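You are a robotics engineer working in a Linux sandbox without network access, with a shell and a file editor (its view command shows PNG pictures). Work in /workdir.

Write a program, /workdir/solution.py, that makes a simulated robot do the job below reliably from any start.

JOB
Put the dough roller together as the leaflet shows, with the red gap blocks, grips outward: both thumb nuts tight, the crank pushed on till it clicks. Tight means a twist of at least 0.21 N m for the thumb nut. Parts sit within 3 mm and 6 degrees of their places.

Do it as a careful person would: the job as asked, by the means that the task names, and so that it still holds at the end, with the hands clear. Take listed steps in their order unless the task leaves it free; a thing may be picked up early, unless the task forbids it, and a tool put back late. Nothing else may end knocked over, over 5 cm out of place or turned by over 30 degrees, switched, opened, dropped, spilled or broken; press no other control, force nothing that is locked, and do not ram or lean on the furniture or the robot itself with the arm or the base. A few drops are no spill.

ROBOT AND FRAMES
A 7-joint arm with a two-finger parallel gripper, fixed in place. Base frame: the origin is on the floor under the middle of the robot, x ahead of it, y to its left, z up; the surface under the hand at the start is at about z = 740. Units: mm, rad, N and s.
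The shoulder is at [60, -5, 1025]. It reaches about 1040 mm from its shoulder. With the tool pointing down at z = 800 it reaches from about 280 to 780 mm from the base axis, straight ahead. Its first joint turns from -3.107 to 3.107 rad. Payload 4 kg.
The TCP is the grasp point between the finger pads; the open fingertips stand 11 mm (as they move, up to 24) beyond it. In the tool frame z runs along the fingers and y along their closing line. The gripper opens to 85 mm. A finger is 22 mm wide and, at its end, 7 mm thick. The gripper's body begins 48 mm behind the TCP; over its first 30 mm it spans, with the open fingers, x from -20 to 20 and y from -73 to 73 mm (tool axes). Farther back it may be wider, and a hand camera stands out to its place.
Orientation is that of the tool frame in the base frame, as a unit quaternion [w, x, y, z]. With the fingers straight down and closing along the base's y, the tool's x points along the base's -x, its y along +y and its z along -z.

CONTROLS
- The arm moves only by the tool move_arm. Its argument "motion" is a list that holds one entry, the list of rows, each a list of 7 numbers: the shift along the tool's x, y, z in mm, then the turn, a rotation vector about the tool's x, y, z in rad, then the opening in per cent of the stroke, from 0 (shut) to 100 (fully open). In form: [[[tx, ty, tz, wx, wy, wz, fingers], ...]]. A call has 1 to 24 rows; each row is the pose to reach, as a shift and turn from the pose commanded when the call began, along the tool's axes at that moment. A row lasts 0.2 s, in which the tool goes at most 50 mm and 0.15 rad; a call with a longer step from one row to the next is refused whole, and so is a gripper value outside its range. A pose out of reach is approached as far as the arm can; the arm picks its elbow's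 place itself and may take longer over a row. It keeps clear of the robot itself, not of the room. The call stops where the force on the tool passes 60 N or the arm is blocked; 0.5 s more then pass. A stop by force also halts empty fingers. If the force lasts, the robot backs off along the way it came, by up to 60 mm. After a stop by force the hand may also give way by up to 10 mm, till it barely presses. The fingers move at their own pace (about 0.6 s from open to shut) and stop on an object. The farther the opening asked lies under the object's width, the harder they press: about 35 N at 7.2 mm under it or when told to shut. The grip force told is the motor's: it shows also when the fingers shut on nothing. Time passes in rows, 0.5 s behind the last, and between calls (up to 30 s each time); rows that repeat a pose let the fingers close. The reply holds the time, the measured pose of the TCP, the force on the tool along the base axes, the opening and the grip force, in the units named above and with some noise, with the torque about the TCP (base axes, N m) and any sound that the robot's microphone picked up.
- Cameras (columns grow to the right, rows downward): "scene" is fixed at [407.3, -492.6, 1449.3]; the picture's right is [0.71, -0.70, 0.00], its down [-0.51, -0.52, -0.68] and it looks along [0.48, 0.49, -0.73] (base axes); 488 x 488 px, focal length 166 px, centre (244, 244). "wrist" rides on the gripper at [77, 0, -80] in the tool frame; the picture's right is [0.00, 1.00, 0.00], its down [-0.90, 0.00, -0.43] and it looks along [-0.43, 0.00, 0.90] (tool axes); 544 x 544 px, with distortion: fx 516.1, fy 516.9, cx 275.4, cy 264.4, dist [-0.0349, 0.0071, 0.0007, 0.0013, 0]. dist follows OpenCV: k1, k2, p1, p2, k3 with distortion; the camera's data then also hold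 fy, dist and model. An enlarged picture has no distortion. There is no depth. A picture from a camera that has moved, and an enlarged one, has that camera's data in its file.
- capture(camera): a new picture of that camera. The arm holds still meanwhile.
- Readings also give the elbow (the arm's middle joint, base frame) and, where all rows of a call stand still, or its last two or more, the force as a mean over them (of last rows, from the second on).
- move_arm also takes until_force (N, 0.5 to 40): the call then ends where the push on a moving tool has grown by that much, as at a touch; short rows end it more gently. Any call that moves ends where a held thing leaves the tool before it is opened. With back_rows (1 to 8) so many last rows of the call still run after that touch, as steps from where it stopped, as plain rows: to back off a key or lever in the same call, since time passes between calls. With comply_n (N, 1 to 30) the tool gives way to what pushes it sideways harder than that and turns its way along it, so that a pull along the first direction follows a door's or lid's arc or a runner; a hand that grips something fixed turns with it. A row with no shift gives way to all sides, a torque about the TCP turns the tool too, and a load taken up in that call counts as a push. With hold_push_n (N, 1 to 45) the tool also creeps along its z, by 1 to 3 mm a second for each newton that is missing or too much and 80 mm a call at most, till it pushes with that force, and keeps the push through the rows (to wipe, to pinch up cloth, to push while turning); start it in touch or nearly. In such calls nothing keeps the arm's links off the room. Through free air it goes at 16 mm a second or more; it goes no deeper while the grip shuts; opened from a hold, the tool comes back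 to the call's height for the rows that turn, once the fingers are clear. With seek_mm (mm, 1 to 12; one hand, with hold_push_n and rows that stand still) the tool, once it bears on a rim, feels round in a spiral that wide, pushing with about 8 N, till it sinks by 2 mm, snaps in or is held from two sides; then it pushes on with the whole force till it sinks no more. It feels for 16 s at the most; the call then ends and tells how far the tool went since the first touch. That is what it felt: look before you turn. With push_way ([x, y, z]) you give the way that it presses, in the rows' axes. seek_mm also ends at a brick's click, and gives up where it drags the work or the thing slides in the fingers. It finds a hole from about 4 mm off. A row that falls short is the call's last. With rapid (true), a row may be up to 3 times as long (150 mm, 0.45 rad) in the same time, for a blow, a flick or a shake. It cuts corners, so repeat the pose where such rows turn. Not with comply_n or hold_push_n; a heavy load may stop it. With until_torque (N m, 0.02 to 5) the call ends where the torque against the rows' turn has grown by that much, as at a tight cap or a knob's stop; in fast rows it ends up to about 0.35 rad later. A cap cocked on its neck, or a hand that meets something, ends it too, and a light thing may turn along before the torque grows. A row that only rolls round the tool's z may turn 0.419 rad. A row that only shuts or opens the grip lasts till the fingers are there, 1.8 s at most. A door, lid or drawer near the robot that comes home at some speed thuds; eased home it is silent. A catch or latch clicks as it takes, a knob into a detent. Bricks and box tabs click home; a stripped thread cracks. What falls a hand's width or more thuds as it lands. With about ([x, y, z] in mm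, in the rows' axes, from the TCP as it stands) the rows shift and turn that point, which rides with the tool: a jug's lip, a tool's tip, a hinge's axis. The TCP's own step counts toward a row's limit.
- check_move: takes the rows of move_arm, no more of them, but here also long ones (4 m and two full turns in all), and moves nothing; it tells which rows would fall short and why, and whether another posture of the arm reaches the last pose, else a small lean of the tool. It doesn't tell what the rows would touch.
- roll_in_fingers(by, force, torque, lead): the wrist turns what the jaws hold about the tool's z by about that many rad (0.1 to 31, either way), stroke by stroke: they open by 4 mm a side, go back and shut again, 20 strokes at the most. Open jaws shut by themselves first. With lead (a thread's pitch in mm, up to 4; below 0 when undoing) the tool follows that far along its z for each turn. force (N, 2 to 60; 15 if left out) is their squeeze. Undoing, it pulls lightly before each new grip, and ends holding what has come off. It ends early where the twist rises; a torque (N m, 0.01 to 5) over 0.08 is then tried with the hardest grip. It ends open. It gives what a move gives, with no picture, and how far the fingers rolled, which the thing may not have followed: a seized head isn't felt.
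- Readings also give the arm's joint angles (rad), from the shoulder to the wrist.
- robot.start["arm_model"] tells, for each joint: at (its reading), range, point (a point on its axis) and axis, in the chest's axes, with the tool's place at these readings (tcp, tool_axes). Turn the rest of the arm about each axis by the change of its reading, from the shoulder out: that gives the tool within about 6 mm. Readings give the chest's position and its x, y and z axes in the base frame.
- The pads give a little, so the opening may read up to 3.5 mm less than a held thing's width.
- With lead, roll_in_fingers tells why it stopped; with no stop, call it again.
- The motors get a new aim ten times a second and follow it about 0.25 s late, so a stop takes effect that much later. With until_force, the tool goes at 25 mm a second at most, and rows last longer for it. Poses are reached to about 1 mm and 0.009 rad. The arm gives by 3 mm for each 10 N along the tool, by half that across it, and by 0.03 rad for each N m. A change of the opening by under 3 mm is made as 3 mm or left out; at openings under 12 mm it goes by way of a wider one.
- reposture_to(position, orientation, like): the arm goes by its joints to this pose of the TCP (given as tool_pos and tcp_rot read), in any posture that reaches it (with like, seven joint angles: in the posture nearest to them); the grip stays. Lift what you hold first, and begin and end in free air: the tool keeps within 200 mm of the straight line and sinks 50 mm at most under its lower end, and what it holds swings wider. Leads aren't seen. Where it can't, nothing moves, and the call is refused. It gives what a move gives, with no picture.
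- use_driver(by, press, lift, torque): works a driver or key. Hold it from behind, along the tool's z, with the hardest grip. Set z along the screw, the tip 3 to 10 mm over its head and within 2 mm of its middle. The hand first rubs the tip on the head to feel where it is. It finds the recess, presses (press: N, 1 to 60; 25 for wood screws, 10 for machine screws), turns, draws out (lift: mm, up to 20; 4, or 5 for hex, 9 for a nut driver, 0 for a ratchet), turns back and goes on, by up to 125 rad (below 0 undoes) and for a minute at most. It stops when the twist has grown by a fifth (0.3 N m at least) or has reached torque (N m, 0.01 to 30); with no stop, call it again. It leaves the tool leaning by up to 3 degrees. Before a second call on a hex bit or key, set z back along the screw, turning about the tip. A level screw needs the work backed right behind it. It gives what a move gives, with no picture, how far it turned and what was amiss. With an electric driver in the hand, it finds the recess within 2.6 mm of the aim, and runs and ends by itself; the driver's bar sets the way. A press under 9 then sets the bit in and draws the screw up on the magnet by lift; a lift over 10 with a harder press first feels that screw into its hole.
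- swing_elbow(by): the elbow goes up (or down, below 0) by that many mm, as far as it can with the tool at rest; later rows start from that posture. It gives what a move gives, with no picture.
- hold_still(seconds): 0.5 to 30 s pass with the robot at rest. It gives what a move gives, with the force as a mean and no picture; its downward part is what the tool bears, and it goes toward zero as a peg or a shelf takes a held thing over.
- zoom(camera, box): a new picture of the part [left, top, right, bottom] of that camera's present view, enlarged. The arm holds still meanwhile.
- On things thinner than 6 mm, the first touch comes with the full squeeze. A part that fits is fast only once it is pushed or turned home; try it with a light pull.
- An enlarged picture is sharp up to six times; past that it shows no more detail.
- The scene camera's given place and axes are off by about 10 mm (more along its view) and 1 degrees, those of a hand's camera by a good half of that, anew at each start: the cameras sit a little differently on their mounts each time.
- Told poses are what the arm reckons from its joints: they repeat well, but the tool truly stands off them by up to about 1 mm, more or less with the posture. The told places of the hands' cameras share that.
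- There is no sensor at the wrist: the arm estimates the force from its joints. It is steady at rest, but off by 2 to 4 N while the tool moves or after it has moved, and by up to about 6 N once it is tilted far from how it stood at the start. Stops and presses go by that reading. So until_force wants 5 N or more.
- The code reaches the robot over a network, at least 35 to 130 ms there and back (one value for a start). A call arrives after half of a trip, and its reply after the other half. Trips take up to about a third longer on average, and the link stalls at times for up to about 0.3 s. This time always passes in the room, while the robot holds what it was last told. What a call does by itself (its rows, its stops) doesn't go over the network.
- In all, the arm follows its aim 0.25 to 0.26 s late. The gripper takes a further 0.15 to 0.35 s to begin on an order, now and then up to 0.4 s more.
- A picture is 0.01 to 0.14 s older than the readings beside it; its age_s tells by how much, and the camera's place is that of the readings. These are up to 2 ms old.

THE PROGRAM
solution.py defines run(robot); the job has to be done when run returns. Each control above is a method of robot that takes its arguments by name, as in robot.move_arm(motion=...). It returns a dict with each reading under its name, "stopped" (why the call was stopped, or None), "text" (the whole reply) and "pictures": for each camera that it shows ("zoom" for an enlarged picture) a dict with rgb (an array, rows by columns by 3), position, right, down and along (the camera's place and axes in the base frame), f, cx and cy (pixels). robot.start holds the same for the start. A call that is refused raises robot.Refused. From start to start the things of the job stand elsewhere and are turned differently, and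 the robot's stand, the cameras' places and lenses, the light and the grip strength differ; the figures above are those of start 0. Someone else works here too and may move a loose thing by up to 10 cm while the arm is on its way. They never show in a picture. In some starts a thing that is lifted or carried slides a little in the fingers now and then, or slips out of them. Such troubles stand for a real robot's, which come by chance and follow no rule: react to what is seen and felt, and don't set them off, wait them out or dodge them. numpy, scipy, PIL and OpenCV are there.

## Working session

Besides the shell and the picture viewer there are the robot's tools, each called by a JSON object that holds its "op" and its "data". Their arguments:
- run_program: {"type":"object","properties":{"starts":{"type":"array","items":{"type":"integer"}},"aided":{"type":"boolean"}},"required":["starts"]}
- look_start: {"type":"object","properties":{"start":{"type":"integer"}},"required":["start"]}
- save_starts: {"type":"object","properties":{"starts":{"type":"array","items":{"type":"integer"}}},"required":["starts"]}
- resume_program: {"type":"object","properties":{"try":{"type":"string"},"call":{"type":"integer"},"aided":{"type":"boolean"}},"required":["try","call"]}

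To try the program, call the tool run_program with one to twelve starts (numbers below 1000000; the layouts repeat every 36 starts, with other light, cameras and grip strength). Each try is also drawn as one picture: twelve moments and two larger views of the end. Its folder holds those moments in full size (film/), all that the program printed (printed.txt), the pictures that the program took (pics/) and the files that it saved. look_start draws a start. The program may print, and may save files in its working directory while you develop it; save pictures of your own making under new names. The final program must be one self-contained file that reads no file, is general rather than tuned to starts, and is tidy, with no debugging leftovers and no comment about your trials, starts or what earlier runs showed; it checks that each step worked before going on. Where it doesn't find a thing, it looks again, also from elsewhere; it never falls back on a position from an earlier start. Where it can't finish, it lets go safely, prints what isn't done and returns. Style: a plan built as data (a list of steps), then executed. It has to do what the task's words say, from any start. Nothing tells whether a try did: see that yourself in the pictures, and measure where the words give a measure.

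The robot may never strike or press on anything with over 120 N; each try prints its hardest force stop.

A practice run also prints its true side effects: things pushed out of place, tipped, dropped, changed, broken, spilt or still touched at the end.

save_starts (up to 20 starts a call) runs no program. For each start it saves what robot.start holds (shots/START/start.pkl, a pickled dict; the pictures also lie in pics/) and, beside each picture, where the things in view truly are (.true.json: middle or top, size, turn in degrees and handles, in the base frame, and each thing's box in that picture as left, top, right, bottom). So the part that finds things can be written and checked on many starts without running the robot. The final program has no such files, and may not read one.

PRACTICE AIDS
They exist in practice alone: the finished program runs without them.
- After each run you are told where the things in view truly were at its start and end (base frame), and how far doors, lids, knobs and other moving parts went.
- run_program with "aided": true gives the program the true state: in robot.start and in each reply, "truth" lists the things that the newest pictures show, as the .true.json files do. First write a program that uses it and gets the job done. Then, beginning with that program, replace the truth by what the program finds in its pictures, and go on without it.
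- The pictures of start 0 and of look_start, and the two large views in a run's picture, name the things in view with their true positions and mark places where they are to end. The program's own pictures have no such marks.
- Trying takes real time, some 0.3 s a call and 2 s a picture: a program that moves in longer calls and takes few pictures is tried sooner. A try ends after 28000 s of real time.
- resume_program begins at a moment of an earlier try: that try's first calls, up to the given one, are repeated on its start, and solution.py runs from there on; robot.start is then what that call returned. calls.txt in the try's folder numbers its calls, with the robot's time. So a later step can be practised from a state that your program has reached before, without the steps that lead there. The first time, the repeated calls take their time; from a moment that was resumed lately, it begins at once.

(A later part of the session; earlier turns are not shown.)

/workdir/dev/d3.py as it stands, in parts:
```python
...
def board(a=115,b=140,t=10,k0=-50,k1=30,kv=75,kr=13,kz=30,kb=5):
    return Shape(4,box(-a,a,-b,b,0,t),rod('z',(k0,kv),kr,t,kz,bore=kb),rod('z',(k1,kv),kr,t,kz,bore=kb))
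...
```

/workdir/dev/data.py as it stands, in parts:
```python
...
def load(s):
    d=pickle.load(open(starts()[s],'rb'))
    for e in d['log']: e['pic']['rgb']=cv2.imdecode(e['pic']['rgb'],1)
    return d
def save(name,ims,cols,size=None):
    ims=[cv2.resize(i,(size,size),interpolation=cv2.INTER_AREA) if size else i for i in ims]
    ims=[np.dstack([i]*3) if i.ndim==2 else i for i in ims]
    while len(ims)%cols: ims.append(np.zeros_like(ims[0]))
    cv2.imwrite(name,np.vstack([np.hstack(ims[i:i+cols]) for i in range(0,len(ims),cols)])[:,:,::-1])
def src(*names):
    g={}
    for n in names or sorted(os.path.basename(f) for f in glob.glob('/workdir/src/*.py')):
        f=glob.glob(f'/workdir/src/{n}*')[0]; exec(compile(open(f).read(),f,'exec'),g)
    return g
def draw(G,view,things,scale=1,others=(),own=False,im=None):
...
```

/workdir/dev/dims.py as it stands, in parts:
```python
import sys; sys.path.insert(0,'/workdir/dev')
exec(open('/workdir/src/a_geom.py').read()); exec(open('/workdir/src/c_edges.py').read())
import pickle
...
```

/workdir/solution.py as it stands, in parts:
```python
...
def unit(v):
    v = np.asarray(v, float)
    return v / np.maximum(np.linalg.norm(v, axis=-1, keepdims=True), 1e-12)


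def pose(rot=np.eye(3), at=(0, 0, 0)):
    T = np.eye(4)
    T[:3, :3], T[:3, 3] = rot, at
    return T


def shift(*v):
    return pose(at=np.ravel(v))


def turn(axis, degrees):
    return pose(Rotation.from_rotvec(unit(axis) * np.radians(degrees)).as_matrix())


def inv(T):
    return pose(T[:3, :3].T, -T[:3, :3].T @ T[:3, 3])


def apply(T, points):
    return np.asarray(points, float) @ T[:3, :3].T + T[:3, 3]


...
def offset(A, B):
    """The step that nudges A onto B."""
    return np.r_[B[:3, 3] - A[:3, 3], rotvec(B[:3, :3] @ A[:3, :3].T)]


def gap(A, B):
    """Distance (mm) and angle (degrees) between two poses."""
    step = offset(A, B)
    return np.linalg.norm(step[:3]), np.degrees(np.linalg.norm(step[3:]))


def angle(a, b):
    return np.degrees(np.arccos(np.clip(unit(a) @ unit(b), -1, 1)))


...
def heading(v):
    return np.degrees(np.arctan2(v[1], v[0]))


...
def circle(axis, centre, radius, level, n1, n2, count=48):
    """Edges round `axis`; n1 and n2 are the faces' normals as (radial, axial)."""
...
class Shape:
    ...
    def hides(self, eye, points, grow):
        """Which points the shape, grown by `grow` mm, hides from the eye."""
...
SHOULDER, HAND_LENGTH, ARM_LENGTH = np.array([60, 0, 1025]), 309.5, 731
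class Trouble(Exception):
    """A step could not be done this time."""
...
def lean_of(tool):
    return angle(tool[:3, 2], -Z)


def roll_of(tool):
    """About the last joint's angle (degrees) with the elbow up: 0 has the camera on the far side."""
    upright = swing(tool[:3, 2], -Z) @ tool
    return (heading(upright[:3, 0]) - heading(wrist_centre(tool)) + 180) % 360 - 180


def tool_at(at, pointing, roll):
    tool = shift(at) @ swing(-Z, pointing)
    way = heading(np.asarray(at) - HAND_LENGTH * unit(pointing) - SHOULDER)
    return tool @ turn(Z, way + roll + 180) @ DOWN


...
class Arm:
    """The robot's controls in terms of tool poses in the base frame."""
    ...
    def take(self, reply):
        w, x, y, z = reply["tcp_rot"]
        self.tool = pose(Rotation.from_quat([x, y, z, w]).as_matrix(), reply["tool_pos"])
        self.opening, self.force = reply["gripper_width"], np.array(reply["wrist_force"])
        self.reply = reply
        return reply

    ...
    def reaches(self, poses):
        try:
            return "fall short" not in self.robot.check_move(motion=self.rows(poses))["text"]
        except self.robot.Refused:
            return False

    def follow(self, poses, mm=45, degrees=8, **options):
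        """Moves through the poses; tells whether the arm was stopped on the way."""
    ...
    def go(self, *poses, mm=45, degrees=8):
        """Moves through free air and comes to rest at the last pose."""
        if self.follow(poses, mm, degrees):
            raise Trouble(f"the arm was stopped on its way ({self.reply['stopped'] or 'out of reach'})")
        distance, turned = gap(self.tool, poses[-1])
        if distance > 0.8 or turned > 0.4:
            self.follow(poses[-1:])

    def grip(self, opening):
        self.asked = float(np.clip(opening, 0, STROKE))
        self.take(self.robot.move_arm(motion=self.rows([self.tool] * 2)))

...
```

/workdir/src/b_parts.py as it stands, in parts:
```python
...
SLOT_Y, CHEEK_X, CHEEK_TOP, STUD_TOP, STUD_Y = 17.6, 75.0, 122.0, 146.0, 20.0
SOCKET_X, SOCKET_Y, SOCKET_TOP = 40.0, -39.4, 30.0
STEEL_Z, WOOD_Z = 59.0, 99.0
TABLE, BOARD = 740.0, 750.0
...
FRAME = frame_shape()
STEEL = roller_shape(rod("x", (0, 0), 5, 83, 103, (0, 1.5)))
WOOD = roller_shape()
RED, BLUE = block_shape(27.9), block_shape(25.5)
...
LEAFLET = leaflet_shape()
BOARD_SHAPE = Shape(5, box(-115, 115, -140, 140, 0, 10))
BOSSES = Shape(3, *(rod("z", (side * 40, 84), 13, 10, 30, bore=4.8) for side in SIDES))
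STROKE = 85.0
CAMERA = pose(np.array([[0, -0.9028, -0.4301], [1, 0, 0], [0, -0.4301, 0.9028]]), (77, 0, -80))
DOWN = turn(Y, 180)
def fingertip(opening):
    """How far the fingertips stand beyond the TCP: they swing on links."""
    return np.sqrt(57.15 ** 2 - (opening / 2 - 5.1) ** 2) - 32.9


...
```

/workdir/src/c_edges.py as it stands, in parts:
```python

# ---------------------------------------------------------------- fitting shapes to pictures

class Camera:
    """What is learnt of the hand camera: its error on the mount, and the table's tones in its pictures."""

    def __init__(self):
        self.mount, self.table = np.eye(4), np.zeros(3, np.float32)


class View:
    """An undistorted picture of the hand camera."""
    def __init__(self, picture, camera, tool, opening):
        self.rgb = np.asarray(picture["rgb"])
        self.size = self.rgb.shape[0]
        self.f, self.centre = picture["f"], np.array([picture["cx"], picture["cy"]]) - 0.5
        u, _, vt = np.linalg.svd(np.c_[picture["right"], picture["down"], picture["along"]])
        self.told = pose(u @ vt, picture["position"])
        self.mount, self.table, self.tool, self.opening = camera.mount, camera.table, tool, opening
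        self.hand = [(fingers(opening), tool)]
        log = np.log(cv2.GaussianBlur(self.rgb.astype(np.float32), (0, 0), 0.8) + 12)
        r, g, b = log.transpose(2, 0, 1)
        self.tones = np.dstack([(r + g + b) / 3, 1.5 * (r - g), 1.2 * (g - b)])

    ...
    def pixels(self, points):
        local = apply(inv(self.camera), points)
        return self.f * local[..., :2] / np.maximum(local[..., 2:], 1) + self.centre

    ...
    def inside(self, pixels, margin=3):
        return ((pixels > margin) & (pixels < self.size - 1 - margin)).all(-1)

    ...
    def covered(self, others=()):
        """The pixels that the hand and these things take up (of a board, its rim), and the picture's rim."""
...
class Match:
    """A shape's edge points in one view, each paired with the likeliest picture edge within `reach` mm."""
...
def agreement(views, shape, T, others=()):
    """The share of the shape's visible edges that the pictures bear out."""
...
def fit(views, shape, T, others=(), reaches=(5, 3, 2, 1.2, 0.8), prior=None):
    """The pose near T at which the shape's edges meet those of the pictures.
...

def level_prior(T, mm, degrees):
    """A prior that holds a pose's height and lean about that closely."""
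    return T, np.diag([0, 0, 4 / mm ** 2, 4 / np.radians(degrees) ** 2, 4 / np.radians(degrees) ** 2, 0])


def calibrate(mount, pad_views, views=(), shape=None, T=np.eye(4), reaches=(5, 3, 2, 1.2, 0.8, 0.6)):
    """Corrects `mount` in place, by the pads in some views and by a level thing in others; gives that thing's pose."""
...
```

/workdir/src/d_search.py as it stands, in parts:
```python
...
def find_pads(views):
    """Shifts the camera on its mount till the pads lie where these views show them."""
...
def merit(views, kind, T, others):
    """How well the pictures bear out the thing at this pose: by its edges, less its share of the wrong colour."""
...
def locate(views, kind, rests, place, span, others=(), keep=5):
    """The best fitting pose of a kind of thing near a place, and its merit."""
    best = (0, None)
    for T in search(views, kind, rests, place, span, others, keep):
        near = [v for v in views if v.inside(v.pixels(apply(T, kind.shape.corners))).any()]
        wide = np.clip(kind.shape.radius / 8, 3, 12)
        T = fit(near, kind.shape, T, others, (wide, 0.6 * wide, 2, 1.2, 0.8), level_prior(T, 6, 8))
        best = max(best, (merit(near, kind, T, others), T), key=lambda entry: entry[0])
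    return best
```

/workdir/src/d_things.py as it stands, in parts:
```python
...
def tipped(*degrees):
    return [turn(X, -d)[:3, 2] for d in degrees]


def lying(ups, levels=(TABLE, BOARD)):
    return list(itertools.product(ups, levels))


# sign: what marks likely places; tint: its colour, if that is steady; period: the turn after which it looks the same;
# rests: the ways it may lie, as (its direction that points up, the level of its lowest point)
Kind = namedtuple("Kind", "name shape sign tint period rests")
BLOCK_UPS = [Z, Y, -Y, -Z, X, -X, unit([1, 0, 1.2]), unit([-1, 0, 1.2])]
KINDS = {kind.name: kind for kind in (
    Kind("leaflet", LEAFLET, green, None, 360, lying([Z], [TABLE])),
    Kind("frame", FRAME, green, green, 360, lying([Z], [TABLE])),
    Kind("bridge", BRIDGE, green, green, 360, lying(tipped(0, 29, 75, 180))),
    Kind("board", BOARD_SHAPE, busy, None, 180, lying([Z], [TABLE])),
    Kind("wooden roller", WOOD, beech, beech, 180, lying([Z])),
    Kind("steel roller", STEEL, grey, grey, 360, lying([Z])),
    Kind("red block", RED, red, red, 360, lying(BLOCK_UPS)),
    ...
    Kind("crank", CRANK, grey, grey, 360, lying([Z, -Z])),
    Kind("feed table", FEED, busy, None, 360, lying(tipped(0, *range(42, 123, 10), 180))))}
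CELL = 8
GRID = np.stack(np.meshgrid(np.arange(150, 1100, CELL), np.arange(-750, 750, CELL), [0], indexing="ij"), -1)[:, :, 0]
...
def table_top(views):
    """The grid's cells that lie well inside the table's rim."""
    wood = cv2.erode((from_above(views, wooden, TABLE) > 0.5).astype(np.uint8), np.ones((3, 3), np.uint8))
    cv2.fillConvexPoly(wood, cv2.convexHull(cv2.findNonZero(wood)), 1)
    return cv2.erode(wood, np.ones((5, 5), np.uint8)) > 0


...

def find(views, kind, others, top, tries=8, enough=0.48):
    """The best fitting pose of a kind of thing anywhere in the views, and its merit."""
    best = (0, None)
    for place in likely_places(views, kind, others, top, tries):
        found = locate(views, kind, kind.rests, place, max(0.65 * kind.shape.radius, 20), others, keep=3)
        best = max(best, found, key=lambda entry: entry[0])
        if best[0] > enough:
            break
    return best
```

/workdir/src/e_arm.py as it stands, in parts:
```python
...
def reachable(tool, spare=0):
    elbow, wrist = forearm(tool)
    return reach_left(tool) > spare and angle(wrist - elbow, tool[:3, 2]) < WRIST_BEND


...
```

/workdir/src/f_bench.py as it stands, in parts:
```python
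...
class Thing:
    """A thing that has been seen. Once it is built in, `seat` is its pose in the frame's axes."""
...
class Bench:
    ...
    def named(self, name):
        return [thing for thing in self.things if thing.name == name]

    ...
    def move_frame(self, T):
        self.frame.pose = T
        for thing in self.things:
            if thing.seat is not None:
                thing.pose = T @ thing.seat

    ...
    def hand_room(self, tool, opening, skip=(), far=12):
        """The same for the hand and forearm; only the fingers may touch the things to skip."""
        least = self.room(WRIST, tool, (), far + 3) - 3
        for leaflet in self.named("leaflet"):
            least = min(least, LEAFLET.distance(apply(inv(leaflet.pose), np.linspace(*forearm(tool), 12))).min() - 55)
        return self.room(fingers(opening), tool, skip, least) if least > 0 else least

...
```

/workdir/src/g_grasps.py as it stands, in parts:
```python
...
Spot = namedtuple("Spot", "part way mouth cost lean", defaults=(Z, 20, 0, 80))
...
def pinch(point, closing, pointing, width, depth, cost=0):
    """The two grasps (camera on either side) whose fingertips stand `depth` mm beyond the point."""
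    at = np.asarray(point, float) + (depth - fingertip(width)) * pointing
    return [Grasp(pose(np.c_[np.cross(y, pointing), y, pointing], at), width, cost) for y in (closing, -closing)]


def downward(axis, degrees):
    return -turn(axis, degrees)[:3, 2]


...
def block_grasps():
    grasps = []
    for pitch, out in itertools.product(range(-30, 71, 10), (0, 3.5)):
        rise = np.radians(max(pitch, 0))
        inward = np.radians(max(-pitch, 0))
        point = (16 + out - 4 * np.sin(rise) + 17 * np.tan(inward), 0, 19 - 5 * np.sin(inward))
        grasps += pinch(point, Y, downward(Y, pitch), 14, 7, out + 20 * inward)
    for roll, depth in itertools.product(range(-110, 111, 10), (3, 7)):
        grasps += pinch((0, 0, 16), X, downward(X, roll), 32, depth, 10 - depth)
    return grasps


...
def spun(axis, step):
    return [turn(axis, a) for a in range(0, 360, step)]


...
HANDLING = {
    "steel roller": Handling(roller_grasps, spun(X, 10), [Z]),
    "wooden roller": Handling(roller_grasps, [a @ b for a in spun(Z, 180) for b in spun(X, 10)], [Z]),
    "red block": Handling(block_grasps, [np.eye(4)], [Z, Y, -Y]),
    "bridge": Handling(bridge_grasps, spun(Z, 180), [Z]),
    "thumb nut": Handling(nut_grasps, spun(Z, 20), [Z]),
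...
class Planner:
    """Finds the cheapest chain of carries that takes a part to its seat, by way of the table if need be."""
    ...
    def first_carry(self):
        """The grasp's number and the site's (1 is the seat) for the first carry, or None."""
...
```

```bash
cd /workdir && python - <<'E'
s=open('/workdir/src/g_grasps.py').read()
i=s.index("    for pitch, out in itertools.product(range(-30, 71"); j=s.index("    for roll, depth in")
s=s[:i]+'''    for pitch, out in itertools.product(range(-20, 71, 10), (0, 3.5)):
        sin, cos = np.sin(np.radians(pitch)), np.cos(np.radians(pitch))
        z = 12 + 7 * abs(sin)
        x = 5.5 + out + (11 * cos if pitch >= 0 else (11 - (27.9 - z) * sin) / cos)
        grasps += pinch((x, 0, z), Y, downward(Y, pitch), 14, 0, 1.5 * out)
'''+s[j:]
open('/workdir/src/g_grasps.py','w').write(s)
s=open('/workdir/src/d_things.py').read()
s=s.replace("def find(views, kind, others, top, tries=8, enough=0.48):","def find(views, kind, others, top, tries=8):")
s=s.replace("if best[0] > enough:","if best[0] > kind.sure:")
s=s.replace('"name shape sign tint period rests")','"name shape sign tint period rests sure", defaults=[0.46])')
s=s.replace('Kind("leaflet", LEAFLET, green, None, 360, lying([Z], [TABLE])),','Kind("leaflet", LEAFLET, green, None, 360, lying([Z], [TABLE]), 0.62),')
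s=s.replace('Kind("board", BOARD_SHAPE, busy, None, 180, lying([Z], [TABLE])),','Kind("board", BOARD_SHAPE, busy, None, 180, lying([Z], [TABLE]), 0.58),\n    Kind("bosses", BOSSES, None, None, 360, []),')
s=s.replace('Kind("steel roller", STEEL, grey, grey, 360, lying([Z])),','Kind("steel roller", STEEL, grey, grey, 360, lying([Z]), 0.4),')
s=s.replace('lying(tipped(0, *range(42, 123, 10), 180))))}','lying(tipped(0, *range(42, 123, 10), 180)), 0.52))}')
s=s.replace("# rests: the ways it may lie, as (its direction that points up, the level of its lowest point)","# rests: the ways it may lie, as (its direction that points up, the level of its lowest point); sure: a merit that ends a search")
open('/workdir/src/d_things.py','w').write(s)
s=open('/workdir/src/c_edges.py').read()
s=s.replace('''    def __init__(self):
        self.mount, self.table = np.eye(4), np.zeros(3, np.float32)
''','''    def __init__(self, picture, tool):
        self.mount, self.table = np.eye(4), np.zeros(3, np.float32)
        self.on_tool = inv(tool) @ told_pose(picture)
        self.f, self.centre, self.size = picture["f"], np.array([picture["cx"], picture["cy"]]), len(picture["rgb"])

    def window(self, tool, point, radius):
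        """The square of the picture that holds a ball round the point."""
        local = apply(inv(tool @ self.on_tool @ self.mount), point)
        half = min(self.f * radius / max(local[2], 1), self.size / 2)
        middle = np.clip(self.f * local[:2] / max(local[2], 1) + self.centre, half, self.size - half)
        return np.clip([*(middle - half), *(middle + half)], 0, self.size).tolist()
''')
s=s.replace('''        u, _, vt = np.linalg.svd(np.c_[picture["right"], picture["down"], picture["along"]])
        self.told = pose(u @ vt, picture["position"])
''','''        self.told = told_pose(picture)
''')
s=s.replace('''class Camera:''','''def told_pose(picture):
    u, _, vt = np.linalg.svd(np.c_[picture["right"], picture["down"], picture["along"]])
    return pose(u @ vt, picture["position"])


class Camera:''')
s=s.replace('''def level_prior(T, mm, degrees):
    """A prior that holds a pose's height and lean about that closely."""
    return T, np.diag([0, 0, 4 / mm ** 2, 4 / np.radians(degrees) ** 2, 4 / np.radians(degrees) ** 2, 0])
''','''def near(T, mm, degrees, axes=np.eye(4)):
    """A prior that holds a pose about that closely, along and about each of the axes."""
    spread = np.r_[np.broadcast_to(mm, 3), np.radians(np.broadcast_to(degrees, 3))]
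    both = np.kron(np.eye(2), axes[:3, :3])
    return T, both @ np.diag(4 / spread ** 2) @ both.T


def level_prior(T, mm, degrees):
    """A prior that holds only a pose's height and lean."""
    return near(T, (1e3, 1e3, mm), (degrees, degrees, 1e3))
''')
open('/workdir/src/c_edges.py','w').write(s)
s=open('/workdir/src/d_search.py').read()
s=s.replace('''        near = [v for v in views if v.inside(v.pixels(apply(T, kind.shape.corners))).any()]''','''        showing = [v for v in views if v.inside(v.pixels(apply(T, kind.shape.corners))).any()]''').replace("fit(near,","fit(showing,").replace("merit(near,","merit(showing,")
open('/workdir/src/d_search.py','w').write(s)
s=open('/workdir/src/b_parts.py').read()
i=s.index("CAMERA = pose"); j=s.index("DOWN = ")
s=s[:i]+s[j:]
open('/workdir/src/b_parts.py','w').write(s)
E
cat > src/h_scout.py <<'E'


# ---------------------------------------------------------------- moving about and looking

STOCK = [("leaflet", 1), ("frame", 1), ("bridge", 1), ("board", 2), ("wooden roller", 1), ("steel roller", 1),
         ("red block", 2), ("blue block", 2), ("thumb nut", 2), ("crank", 1), ("feed table", 1)]
SEEN = 0.36


class Scout:
    """Moves the arm through free air, and keeps the bench up to date from the hand camera."""

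    def __init__(self, robot):
        self.robot, self.arm, self.bench = robot, Arm(robot), Bench()
        self.camera = Camera(robot.start["pictures"]["wrist"], self.arm.tool)
        self.load = None

    def route(self, goal):
        arm = self.arm
        routes = self.bench.routes(arm.tool, arm.roll, goal, arm.opening, self.load)
        return next((legs for legs in itertools.islice(routes, 4) if not legs or arm.reaches(sum(legs, []))), None)

    def travel(self, goal):
        legs = self.route(goal)
        for leg in legs or ():
            self.arm.go(*leg, mm=45 if self.load is None else 32)
        return legs is not None

    def look(self, point=None, radius=1e4):
        window = self.camera.window(self.arm.tool, self.arm.tool[:3, 3] if point is None else point, radius)
        picture = self.robot.zoom(camera="wrist", box=window)["pictures"]["zoom"]
        return View(picture, self.camera, self.arm.tool, self.arm.opening)

    def survey(self, ahead=0):
        """Pictures of the whole table from above."""
        views, side = [], np.sign(self.arm.tool[1, 3] + 0.01)
        for k, y in enumerate((310 * side, 0, -310 * side)):
            for x, z, lean in [(640, 1290, 10), (560, 1270, 40)][::-1 if k == 1 else 1]:
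                for more in (0, 6, 12):
                    tool = turn(Y, -lean - more) @ turn(Z, 180) @ DOWN
                    if self.travel(shift((x + ahead - 5 * more, y, z) - (tool @ self.camera.on_tool)[:3, 3]) @ tool):
                        views.append(self.look())
                        break
        if not views:
            raise Trouble("the arm can't get over the table")
        return views

    def viewpoints(self, point, distance, eyes, target):
        """Poses of the tool that aim the camera at the point from other sides than `eyes`, the handiest first."""
        out, options = unit((point - SHOULDER) * (1, 1, 0)), []
        marks = apply(target.pose, target.shape.core)
        for lean, roll in itertools.product((0, 12, 24, 36), range(-150, 151, 30)):
            tool = tool_at(point, out * np.sin(np.radians(lean)) - Z * np.cos(np.radians(lean)), roll)
            camera = tool @ self.camera.on_tool @ self.camera.mount
            eye = point - distance * camera[:3, 2]
            tool = shift(eye - camera[:3, 3]) @ tool
            if (14 < angle(eye - point, Z) < 50 and all(angle(eye - point, e - point) > 30 for e in eyes)
                    and reachable(tool, 4)):
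                hidden = np.any([shape.hides(apply(inv(T), eye), apply(inv(T), marks), -0.5)
                                 for shape, T in self.bench.others(target)] or [marks[:, 0] * 0], axis=0).mean()
                options.append((lean + 0.15 * abs(roll - self.arm.roll) + 0.1 * abs(roll) + 150 * hidden, tool))
        tools = (tool for _, tool in sorted(options, key=lambda option: option[0]))
        return (tool for tool in tools if self.bench.hand_room(tool, self.arm.opening, far=20) > 18)

    def views_of(self, thing, count=2, distance=270, radius=None, eyes=()):
        views = []
        for _ in range(count):
            tools = self.viewpoints(thing.middle, distance, [*eyes, *(view.eye for view in views)], thing)
            if any(map(self.travel, itertools.islice(tools, 8))):
                views.append(self.look(thing.middle, radius or thing.shape.radius + 28))
        if not views:
            raise Trouble(f"the camera can't get a view of the {thing.name}")
        return views

    def take_stock(self):
        """Surveys the table, calibrates the camera on the fingers and the frame, and finds all things."""
        bench, views = self.bench, self.survey()
        find_pads(views[::2])
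        self.camera.table[:] = np.median(np.concatenate([view.tones[~view.covered()] for view in views]), 0)
        bench.top, spare = table_top(views), [-70, 50]
        for name, count in STOCK:
            for _ in range(count):
                score, T = find(views, KINDS[name], bench.others(), bench.top)
                while score < SEEN and spare:
                    views += self.survey(spare.pop())
                    score, T = find(views, KINDS[name], bench.others(), bench.top)
                note("stock", name, score, T)  # dev
                if score >= SEEN:
                    bench.things.append(Thing(KINDS[name], T))
            if name == "frame":
                if not bench.named("frame"):
                    raise Trouble("the frame was not found")
                close = self.views_of(bench.frame, 4, 370, 160)
                bench.frame.pose = calibrate(self.camera.mount, views, close, FRAME, level(bench.frame.pose))
                note("calibrated", offset(np.eye(4), self.camera.mount), agreement(close, FRAME, bench.frame.pose))  # dev
        guesses = [board.pose @ twin for board in bench.named("board") for twin in spun(Z, 180)]
        if guesses:
            bench.things.append(Thing(KINDS["bosses"], max(guesses, key=lambda T: agreement(views, BOSSES, T))))

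    def find_again(self, thing):
        """Looks for a thing that isn't where it was: first round about, then all over the table."""
        for looks in (lambda: self.views_of(thing, 2, 400, 1e4), self.survey, lambda: self.survey(-70)):
            score, T = find(looks(), thing.kind, self.bench.others(thing), self.bench.top)
            note("find again", thing.name, score, T)  # dev
            if score >= SEEN:
                thing.pose = T
                return
        raise Trouble(f"the {thing.name} was not found")

    def inspect(self, thing):
        """Measures a loose part from close by."""
        kind, others = thing.kind, self.bench.others(thing)
        for _ in range(3):
            views = self.views_of(thing)
            score, T = locate(views, kind, kind.rests, thing.middle, 22, others)
            note("inspect", thing.name, score, T)  # dev
            if score > 0.4:
                if kind.shape is STEEL:
                    T = max((T @ twin for twin in spun(Z, 180)), key=lambda U: agreement(views, SPLINE, U, others))
                thing.pose = fit(views, kind.shape, T, others, (2, 1.2, 0.8, 0.6))
                show(views, [(kind.shape, thing.pose)], others)  # dev
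                return
            self.find_again(thing)
        raise Trouble(f"the {thing.name} could not be made out")

    def measure_frame(self, views, more=()):
        """Fits the frame to the views; tells whether they bear it out."""
        frame = self.bench.frame
        others = [*self.bench.others(frame), *more]
        T = fit(views, FRAME, frame.pose, others, prior=near(frame.pose, (6, 6, 1), (0.15, 0.15, 3)))
        score = agreement(views, FRAME, T, others)
        note("frame", score, offset(frame.pose, T))  # dev
        if score > 0.33:
            self.bench.move_frame(T)
        return score > 0.33

    def follow_frame(self):
        """Finds the frame anew after it has been moved."""
        frame = self.bench.frame
        loose = [(thing.shape, thing.pose) for thing in self.bench.things if thing.seat is None and thing is not frame]
        score, T = find(self.views_of(frame, 2, 450, 1e4), frame.kind._replace(tint=None), loose, self.bench.top)
        note("follow frame", score, T)  # dev
        if score < 0.3:
            raise Trouble("the frame was not found")
        self.bench.move_frame(level(T))
        self.measure_frame(self.views_of(frame, 2, 370, 160))


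def level(T):
    """The pose set flat on the table."""
    return shift(*T[:2, 3], TABLE) @ turn(Z, heading(T[:3, 0]))
E
sed -i 's/^WOOD = roller_shape()/WOOD = roller_shape()\nSPLINE = Shape(1.5, STEEL.solids[-1])/' src/b_parts.py
cat > src/i_work.py <<'E'


# ---------------------------------------------------------------- handling the parts

class Worker(Scout):
    """Picks parts up, carries them and builds them in."""

    def seat_spots(self, step):
        frame = self.bench.frame.pose
        way = frame[:3, :3] @ step.way
        return [Spot(shift(way * early) @ frame @ seat, way, step.mouth - early, early / 2, step.lean)
                for seat in step.seats for early in step.early]

    def plan_carry(self, thing, step):
        """A grasp, how to take the part with it, where to bring it, and whether that is its seat."""
        bench, arm = self.bench, self.arm
        planner = Planner(bench, thing, [Spot(thing.pose)], self.seat_spots(step))
        for _ in range(60):
            choice = planner.first_carry()
            if choice is None:
                break
            number, site = choice
            grasp, pick, put = planner.grasps[number], planner.holds[0][number], planner.holds[site][number]
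            lifted, poised = (shift(hold.spot.way * hold.spot.mouth) @ hold.tool for hold in (pick, put))
            there = self.route(pick.back)
            way = None if there is None else sum(there, []) + [pick.tool, lifted]
            if way is None or not arm.reaches(way):
                planner.holds[0][number] = None
                continue
            routes = bench.routes(lifted, roll_of(lifted), poised, grasp.width, (thing, inv(grasp.tool)))
            if any(arm.reaches(way + sum(legs, []) + [put.tool]) for legs in itertools.islice(routes, 3)):
                note("plan", thing.name, "site", site, "width", grasp.width, "cost", grasp.cost, pick.cost, put.cost, "lean", lean_of(pick.tool), lean_of(put.tool), "roll", roll_of(pick.tool), roll_of(put.tool), "early", put.spot.cost * 2, "open", pick.opening, put.opening, "tries", _)  # dev
                return grasp, pick, put, site == 1
            planner.holds[site][number] = None
        raise Trouble(f"no way was found to carry the {thing.name}")

    def pick(self, thing, grasp, hold):
        arm, others = self.arm, self.bench.others(thing)
        arm.grip(STROKE)
        if not self.travel(hold.back):
            raise Trouble(f"the hand can't get to the {thing.name}")
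        view = self.look(thing.middle, thing.shape.radius + 20)
        T = fit([view], thing.shape, thing.pose, others, (3, 2, 1.2, 0.8, 0.6), near(thing.pose, 1, 1.5))
        score = merit([view], thing.kind, T, others)
        note("before grasp", score, offset(thing.pose, T))  # dev
        show([view], [(thing.shape, T)], others)  # dev
        if score < 0.33:
            raise Trouble(f"the {thing.name} is no longer where it was")
        change, thing.pose = T @ inv(thing.pose), T
        tool, back = change @ hold.tool, change @ hold.back
        arm.asked = hold.opening
        arm.go(back)
        arm.grip(hold.opening)
        if arm.follow([tool], 8, until_force=9):
            arm.go(back)
            raise Trouble(f"the hand met something on its way to the {thing.name}")
        arm.go(tool)
        arm.grip(0)
        note("gripped", arm.opening, arm.reply["finger_force"], arm.force)  # dev
        if not -4.2 < arm.opening - grasp.width < 1.5:
            arm.grip(hold.opening)
            arm.go(back)
            raise Trouble(f"the fingers missed the {thing.name}")
        self.bench.things.remove(thing)
        self.load = thing, inv(grasp.tool)
        arm.go(shift(hold.spot.way * hold.spot.mouth) @ tool, mm=12)
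        note("lifted", arm.opening, arm.force)  # dev

    def measure_load(self, view):
        """Finds how the part sits in the fingers now."""
        (thing, held), tool = self.load, self.arm.tool
        pivot = shift(0, 0, fingertip(self.arm.opening) - 8)
        T = tool @ held
        T = fit([view], thing.shape, T, self.bench.others(), (4, 2.5, 1.5, 1, 0.6), near(T, (3, 1, 3), (3, 6, 2), tool))
        score = agreement([view], thing.shape, T, self.bench.others())
        note("in hand", score, offset(held, inv(tool) @ T))  # dev
        if score > 0.25:
            self.load = thing, inv(tool) @ T
        return score > 0.25

    def poise(self, hold, at_frame):
        """Brings the held part just before its spot, set right by a picture; gives the spot as it stands now."""
        arm, bench = self.arm, self.bench
        spot, before = hold.spot, bench.frame.pose
        if not self.travel(shift(spot.way * spot.mouth) @ spot.part @ inv(self.load[1])):
            raise Trouble(f"the {self.load[0].name} can't be brought to its place")
        view = self.look()
        self.measure_load(view)
        thing, held = self.load
        if at_frame:
            self.measure_frame([view], [(thing.shape, arm.tool @ held)])
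            change = bench.frame.pose @ inv(before)
            spot = spot._replace(part=change @ spot.part, way=change[:3, :3] @ spot.way)
        show([view], [(thing.shape, arm.tool @ held), (FRAME, bench.frame.pose)], bench.others(bench.frame) + [(thing.shape, arm.tool @ held)])  # dev
        arm.go(shift(spot.way * spot.mouth) @ spot.part @ inv(held), mm=10)
        return spot

    def short_of(self, spot):
        """How far (mm) the held part still is from the spot, along its way."""
        return ((self.arm.tool @ self.load[1])[:3, 3] - spot.part[:3, 3]) @ spot.way

    def feed_in(self, spot, force, beyond):
        """Moves the held part along its way till it bears on something; gives how far it is from the spot."""
        goal = shift(-spot.way * beyond) @ spot.part @ inv(self.load[1])
        self.arm.follow([goal], 5, until_force=force)
        note("fed in", self.short_of(spot), self.arm.force, self.arm.reply["stopped"])  # dev
        return self.short_of(spot)

    def let_go(self, hold):
        arm, (thing, held) = self.arm, self.load
        thing.pose, self.load = arm.tool @ held, None
        self.bench.things.append(thing)
        arm.grip(hold.opening)
        arm.go(shift(hold.back[:3, 3] - hold.tool[:3, 3]) @ arm.tool, mm=15)
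        arm.grip(STROKE if self.bench.hand_room(arm.tool, STROKE) > 4 else hold.opening)

    def lower(self, spot, hold):
        if self.feed_in(spot, 9, 0 if spot.cost else 2.5) > 2.5:
            raise Trouble(f"the {self.load[0].name} doesn't go home")
        self.let_go(hold)

    def screw_on(self, spot, hold):
        arm = self.arm
        self.feed_in(spot, 6, 0)
        for _ in range(6):
            reply = arm.take(self.robot.roll_in_fingers(by=31, force=20, torque=0.3, lead=1.25))
            note("rolled", self.short_of(spot), reply["text"])  # dev
            if reply["stopped"]:
                break
        self.let_go(hold)

    def push_on(self, spot, hold):
        self.feed_in(spot, 25, 3)
        note("pushed", self.arm.reply["text"])  # dev
        self.let_go(hold)

    def check(self, thing, step):
        """Looks whether the part sits in its seat."""
        bench = self.bench
        views = self.views_of(thing, 2, 300, 140)
        if not self.measure_frame(views):
            self.follow_frame()
        others = bench.others(thing)
        seat = min((bench.frame.pose @ seat @ twin for seat in step.seats for twin in HANDLING[thing.name].twins),
                   key=lambda T: gap(T, thing.pose)[1])
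        T = fit(views, thing.shape, seat, others, prior=near(seat, 6, 10))
        score = agreement(views, thing.shape, T, others)
        note("check", thing.name, score, offset(inv(bench.frame.pose) @ seat, inv(bench.frame.pose) @ T))  # dev
        show(views, [(thing.shape, T), (FRAME, bench.frame.pose)], bench.others(bench.frame))  # dev
        thing.pose, thing.seat = T, inv(bench.frame.pose) @ T

    def build_in(self, step):
        loose = [thing for thing in self.bench.named(step.part) if thing.seat is None]
        if not loose:
            raise Trouble(f"no {step.part} was found")
        thing = min(loose, key=lambda thing: np.linalg.norm(thing.middle - self.bench.frame.middle))
        for _ in range(4):
            self.inspect(thing)
            grasp, pick, put, to_seat = self.plan_carry(thing, step)
            self.pick(thing, grasp, pick)
            spot = self.poise(put, to_seat)
            (step.finish if to_seat else Worker.lower)(self, spot, put)
            if to_seat:
                return self.check(thing, step)
        raise Trouble(f"the {step.part} could not be turned the right way")
E
cat > src/j_plan.py <<'E'


# ---------------------------------------------------------------- the plan

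# seats: the part's right poses in the frame's axes; it goes in against `way`, from `mouth` mm out, by the skill `finish`;
# early: how far before the seat it may be let go to slide home; lean: the most that the tool may lean
Step = namedtuple("Step", "title part seats finish mouth way early lean", defaults=(Z, (0,), 80))
ENDS = ((1, "crank side"), (-1, "other side"))
PLAN = [
    Step("steel roller into the slots", "steel roller", [shift(0, SLOT_Y, STEEL_Z)], Worker.lower, 74),
    *(Step(f"red gap block into the slot, {end}", "red block", [shift(side * 81.6, SLOT_Y, 65) @ turn(Z, 90 - 90 * side)],
           Worker.lower, 62, early=(0, 10, 20, 30, 40)) for side, end in ENDS),
    Step("wooden roller into the slots", "wooden roller", [shift(0, SLOT_Y, WOOD_Z)], Worker.lower, 34),
    Step("bridge onto the studs", "bridge", [shift(0, SLOT_Y, CHEEK_TOP)], Worker.lower, 29),
    *(Step(f"thumb nut tight on its stud, {end}", "thumb nut", [shift(side * CHEEK_X, SLOT_Y - side * STUD_Y, 130)],
           Worker.screw_on, 21, lean=1) for side, end in ENDS),
    Step("feed table into its sockets", "feed table", [shift(0, SOCKET_Y, 12)], Worker.lower, 23),
    Step("crank pushed on till it clicks", "crank", [shift(108, SLOT_Y, STEEL_Z) @ twin for twin in spun(X, 30)],
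         Worker.push_on, 23, way=X),
]


def run(robot):
    worker, left = Worker(robot), list(PLAN)
    try:
        if not restore(worker, left):  # dev
            worker.take_stock()
        while left:
            keep(worker, left)  # dev
            worker.build_in(left[0])
            left.pop(0)
    except (Trouble, robot.Refused) as trouble:
        print(f"Stopped: {trouble}. Not done: {'; '.join(step.title for step in left)}.")
E
cat > dev/hooks.py <<'E'


# ---- dev hooks
import pickle as _pickle, time as _time, traceback as _tb
_LOG=[]; _IMS=[]; _VIEWS=[]; _N=[0,0.0]
np.set_printoptions(precision=2,suppress=True,linewidth=250)
def _f(a):
    if isinstance(a,np.ndarray) and a.shape==(4,4): return f'<{a[0,3]:.1f} {a[1,3]:.1f} {a[2,3]:.1f} yaw{heading(a[:3,0]):.0f} tilt{angle(a[:3,2],Z):.0f}>'
    if isinstance(a,np.ndarray) and a.shape==(6,): return '['+' '.join(f'{v:.1f}' for v in a[:3])+' | '+' '.join(f'{v:.1f}' for v in np.degrees(a[3:]))+']'
    if isinstance(a,np.ndarray): return '['+' '.join(f'{v:.1f}' for v in a.ravel())+']'
    if isinstance(a,float): return f'{a:.2f}'
    return str(a)
def note(*a):
    _LOG.append(f'{_N[0]:4d} {_N[1]:5.0f}s c{_time.process_time():.0f} '+' '.join(_f(x) for x in a))
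def show(views,things,others=()):
    for v in views:
        im=np.ascontiguousarray(v.rgb).copy()
        for k,(shape,T) in enumerate(things):
            m=Match(v,shape,T,[o for o in others if o[0] is not shape or np.abs(o[1]-T).max()>8],1)
            for p in m.pixels: cv2.circle(im,tuple(np.round(p*8).astype(int)),7,(255,0,255) if k==0 else (255,255,0),-1,cv2.LINE_AA,3)
        cv2.imwrite(f'ov{v.call:04d}.jpg',im[:,:,::-1])
def keep(w,left):
    note('STEP',left[0].title)
    _pickle.dump(dict(left=len(left),top=np.packbits(w.bench.top),mount=w.camera.mount,table=w.camera.table,cam=(w.camera.on_tool,w.camera.f,w.camera.centre,w.camera.size),things=[(t.name,t.pose,t.seat) for t in w.bench.things]),open(f'state{_N[0]:04d}.pkl','wb'))
def restore(w,left):
    if not _STATE: return False
    import base64; s=_pickle.loads(base64.b64decode(_STATE))
    del left[:len(left)-s['left']]
    w.bench.top=np.unpackbits(s['top'])[:GRID[...,0].size].reshape(GRID.shape[:2])>0
    w.camera.mount[:]=s['mount']; w.camera.table[:]=s['table']; w.camera.on_tool,w.camera.f,w.camera.centre,w.camera.size=s['cam']
    for n,T,seat in s['things']:
        t=Thing(KINDS[n],T); t.seat=seat; w.bench.things.append(t)
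    w.arm.asked=w.arm.opening
    return True
_look=Scout.look
def _look2(self,*a,**k):
    v=_look(self,*a,**k); v.call=_N[0]
    return v
Scout.look=_look2
_vinit=View.__init__
def _vinit2(self,picture,camera,tool,opening):
    _vinit(self,picture,camera,tool,opening)
    _VIEWS.append(dict(call=_N[0],pic={**picture,'rgb':cv2.imencode('.png',np.ascontiguousarray(picture['rgb']))[1]},tool=tool,opening=opening))
View.__init__=_vinit2
class _Spy:
    def __init__(s,r):
        s._r=r; s.start=r.start; s.Refused=r.Refused; s.calls=[]
        if _STATE:
            s.start=dict(r.start); s.start.setdefault('pictures',{})
            if 'tool_pos' not in s.start: s.start=r.hold_still(seconds=0.5)
            s.start={**s.start,'pictures':{'wrist':dict(right=X,down=Y,along=Z,position=X,f=1,cx=1,cy=1,rgb=[0])}}
    def __getattr__(s,n):
        f=getattr(s._r,n)
        def g(**k):
            try: r=f(**k)
            except s.Refused as e:
                note('REFUSED',n,e); raise
            _N[0]+=1; _N[1]=r.get('time_s',_N[1])
            s.calls.append(f"{_N[0]} {n} { {a:b for a,b in k.items() if a!='motion'} } {r['text'] if n!='zoom' else ''}".replace('\n',' | '))
            if n!='check_move' and 'sound' in r['text'].lower(): note('SOUND',[l for l in r['text'].split('\n') if 'sound' in l.lower()])
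            return r
        return g
_run=run
def run(robot):
    spy=_Spy(robot)
    try: _run(spy)
    except Exception:
        note('CRASH',_tb.format_exc()); print(_tb.format_exc()[-600:])
    finally:
        open('log.txt','w').write('\n'.join(_LOG)+'\n'); open('replies.txt','w').write('\n'.join(spy.calls)+'\n'); _pickle.dump(_VIEWS,open('views.pkl','wb'))
E
cat > dev/build.py <<'E'
import sys,glob,base64,re
# build.py final | dev [state.pkl] [extra.py]
text=''.join(open(f).read() for f in sorted(glob.glob('/workdir/src/*.py')))
if sys.argv[1]=='final':
    out=[]; lines=text.split('\n'); dedent=False
    for l in lines:
        if l.endswith('# dev'):
            dedent=l.strip().startswith('if not restore'); continue
        out.append(l[4:] if dedent else l); dedent=False
    text='\n'.join(out)
else:
    st=[a for a in sys.argv[2:] if a.endswith('.pkl')]
    text+=''.join(open(a).read() for a in sys.argv[2:] if a.endswith('.py'))
    text+=f"\n_STATE={base64.b64encode(open(st[0],'rb').read()) if st else None!r}\n"+open('/workdir/dev/hooks.py').read()
open('/workdir/solution.py','w').write(text); compile(text,'solution.py','exec'); print(len(text.split('\n')),'lines')
E
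python dev/build.py dev && python -c "import solution"
```

```text
1632 lines
```

{"op": "run_program", "data": {"starts": [4]}}

```text
start 4: the program ran to its end; ended at 113 s after 80 calls; force stops 0; side effects: none; picture: runs/014_start4/film.png
truly, at the start (base frame, mm): dough roller frame middle [528.0, 7.0, 813.0], turned -122.0 degrees; steel roller middle [664.0, -240.0, 768.0], turned 0.0 degrees; wooden roller middle [589.0, -250.0, 768.0], turned 0.0 degrees; feed table middle [476.0, -309.0, 789.0], turned -15.0 degrees; red gap block middle [542.0, 244.0, 764.0], turned 63.0 degrees; red gap block middle [659.0, 401.0, 764.0], turned -69.0 degrees; top bridge middle [472.0, 330.0, 765.0], turned 90.0 degrees; thumb nut middle [734.0, 184.0, 747.0], turned -34.0 degrees; thumb nut middle [680.0, 294.0, 757.0], turned -43.0 degrees; roller crank middle [554.0, 333.0, 761.0], turned 180.0 degrees; roller board middle [570.0, -240.0, 755.0], turned 90.0 degrees; dough roller leaflet middle [305.0, 40.0, 873.0], turned 90.0 degrees
truly, at the end (base frame, mm): dough roller frame middle [528.0, 7.0, 813.0], turned -122.0 degrees; steel roller middle [664.0, -240.0, 768.0], turned 0.0 degrees; wooden roller middle [589.0, -250.0, 768.0], turned 0.0 degrees; feed table middle [476.0, -309.0, 789.0], turned -15.0 degrees; red gap block middle [542.0, 244.0, 764.0], turned 63.0 degrees; red gap block middle [659.0, 401.0, 764.0], turned -69.0 degrees; top bridge middle [472.0, 330.0, 765.0], turned 90.0 degrees; thumb nut middle [734.0, 184.0, 747.0], turned -34.0 degrees; thumb nut middle [680.0, 294.0, 757.0], turned -43.0 degrees; roller crank middle [554.0, 333.0, 761.0], turned 180.0 degrees; dough roller leaflet middle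 [260.0, 11.0, 873.0], turned 88.0 degrees; crank board middle [570.0, 330.0, 745.0], turned 90.0 degrees
Stopped: the steel roller could not be made out. Not done: steel roller into the slots; red gap block into the slot, crank side; red gap block into the slot, other side; wooden roller into the slots; bridge onto the studs; thumb nut tight on its stud, crank side; thumb nut tight on its stud, other side; feed table into its sockets; crank pushed on till it clicks.
```

```bash
cd /workdir && wc -l src/*.py && d=$(ls -d runs/* | tail -1) && echo $d && cat $d/log.txt | cut -c1-400
```

```text
  232 src/a_geom.py
  111 src/b_parts.py
  214 src/c_edges.py
  127 src/d_search.py
  113 src/d_things.py
  151 src/e_arm.py
   79 src/f_bench.py
  183 src/g_grasps.py
  151 src/h_scout.py
  165 src/i_work.py
   33 src/j_plan.py
 1559 total
runs/014_start4
  23    19s c4 stock leaflet 0.72 <321.0 -39.0 740.1 yaw-90 tilt2>
  23    19s c6 stock frame 0.60 <525.6 3.0 741.8 yaw-122 tilt0>
  39    39s c6 calibrated [0.4 5.3 -4.2 | -0.0 -0.4 0.2] 0.41
  39    39s c9 stock bridge 0.78 <469.4 329.0 766.2 yaw90 tilt2>
  39    39s c10 stock board 0.64 <568.4 -241.8 738.4 yaw90 tilt2>
  39    39s c12 stock board 0.74 <567.3 329.2 739.1 yaw90 tilt0>
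  39    39s c14 stock wooden roller 0.51 <586.5 -251.1 763.7 yaw90 tilt2>
  39    39s c15 stock steel roller 0.43 <266.5 65.7 757.9 yaw-8 tilt2>
  39    39s c18 stock red block 0.66 <538.6 243.4 751.0 yaw64 tilt3>
  39    39s c19 stock red block 0.67 <657.1 401.2 749.7 yaw-69 tilt2>
  39    39s c19 stock blue block 0.71 <614.5 362.3 751.1 yaw-89 tilt6>
  39    39s c20 stock blue block 0.71 <614.3 421.5 750.0 yaw90 tilt9>
  39    39s c21 stock thumb nut 0.69 <731.5 184.2 738.7 yaw-119 tilt1>
  39    39s c22 stock thumb nut 0.70 <679.4 293.9 747.8 yaw-37 tilt5>
  39    39s c31 stock crank 0.38 <294.0 -131.8 748.7 yaw-106 tilt174>
  39    39s c52 stock feed table 0.53 <307.7 191.7 742.5 yaw88 tilt51>
  39    39s c52 STEP steel roller into the slots
  47    76s c53 inspect steel roller 0.23 <295.4 58.6 758.7 yaw144 tilt0>
  54    82s c54 find again steel roller 0.40 <237.8 -218.4 768.5 yaw-114 tilt2>
  61    92s c55 inspect steel roller 0.09 <229.3 -203.3 764.0 yaw-162 tilt2>
  67    97s c59 find again steel roller 0.37 <281.9 54.6 758.9 yaw88 tilt1>
  74   107s c60 inspect steel roller 0.22 <271.6 75.5 757.3 yaw135 tilt1>
  80   113s c61 find again steel roller 0.44 <285.1 -196.9 757.4 yaw-95 tilt1>
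```

```bash
cd /workdir/dev && cat >> data.py <<'E'
def run_views(G,run):
    d=glob.glob(f'/workdir/runs/{run}*')[0]; L=pickle.load(open(d+'/views.pkl','rb'))
    for e in L: e['pic']['rgb']=cv2.imdecode(e['pic']['rgb'],1)
    cam=G['Camera'](L[0]['pic'],L[0]['tool']); st=sorted(glob.glob(d+'/state*.pkl'))
    if st:
        s=pickle.load(open(st[0],'rb')); cam.mount[:]=s['mount']; cam.table[:]=s['table']; cam.on_tool,cam.f,cam.centre,cam.size=s['cam']
    return {e['call']:G['View'](e['pic'],cam,e['tool'],e['opening']) for e in L},cam,[pickle.load(open(f,'rb')) for f in st]
E
cat > t9.py <<'E'
from data import *
G=src(); globals().update(G)
V,cam,S=run_views(G,'014_start4')
th=[(KINDS[n].shape,T) for n,T,_ in S[0]['things'] if n in('leaflet','frame')]
save('m.png',[draw(G,v,th) for v in list(V.values())[:10]],4,420)
E
python t9.py
```

```text
(no output)
```

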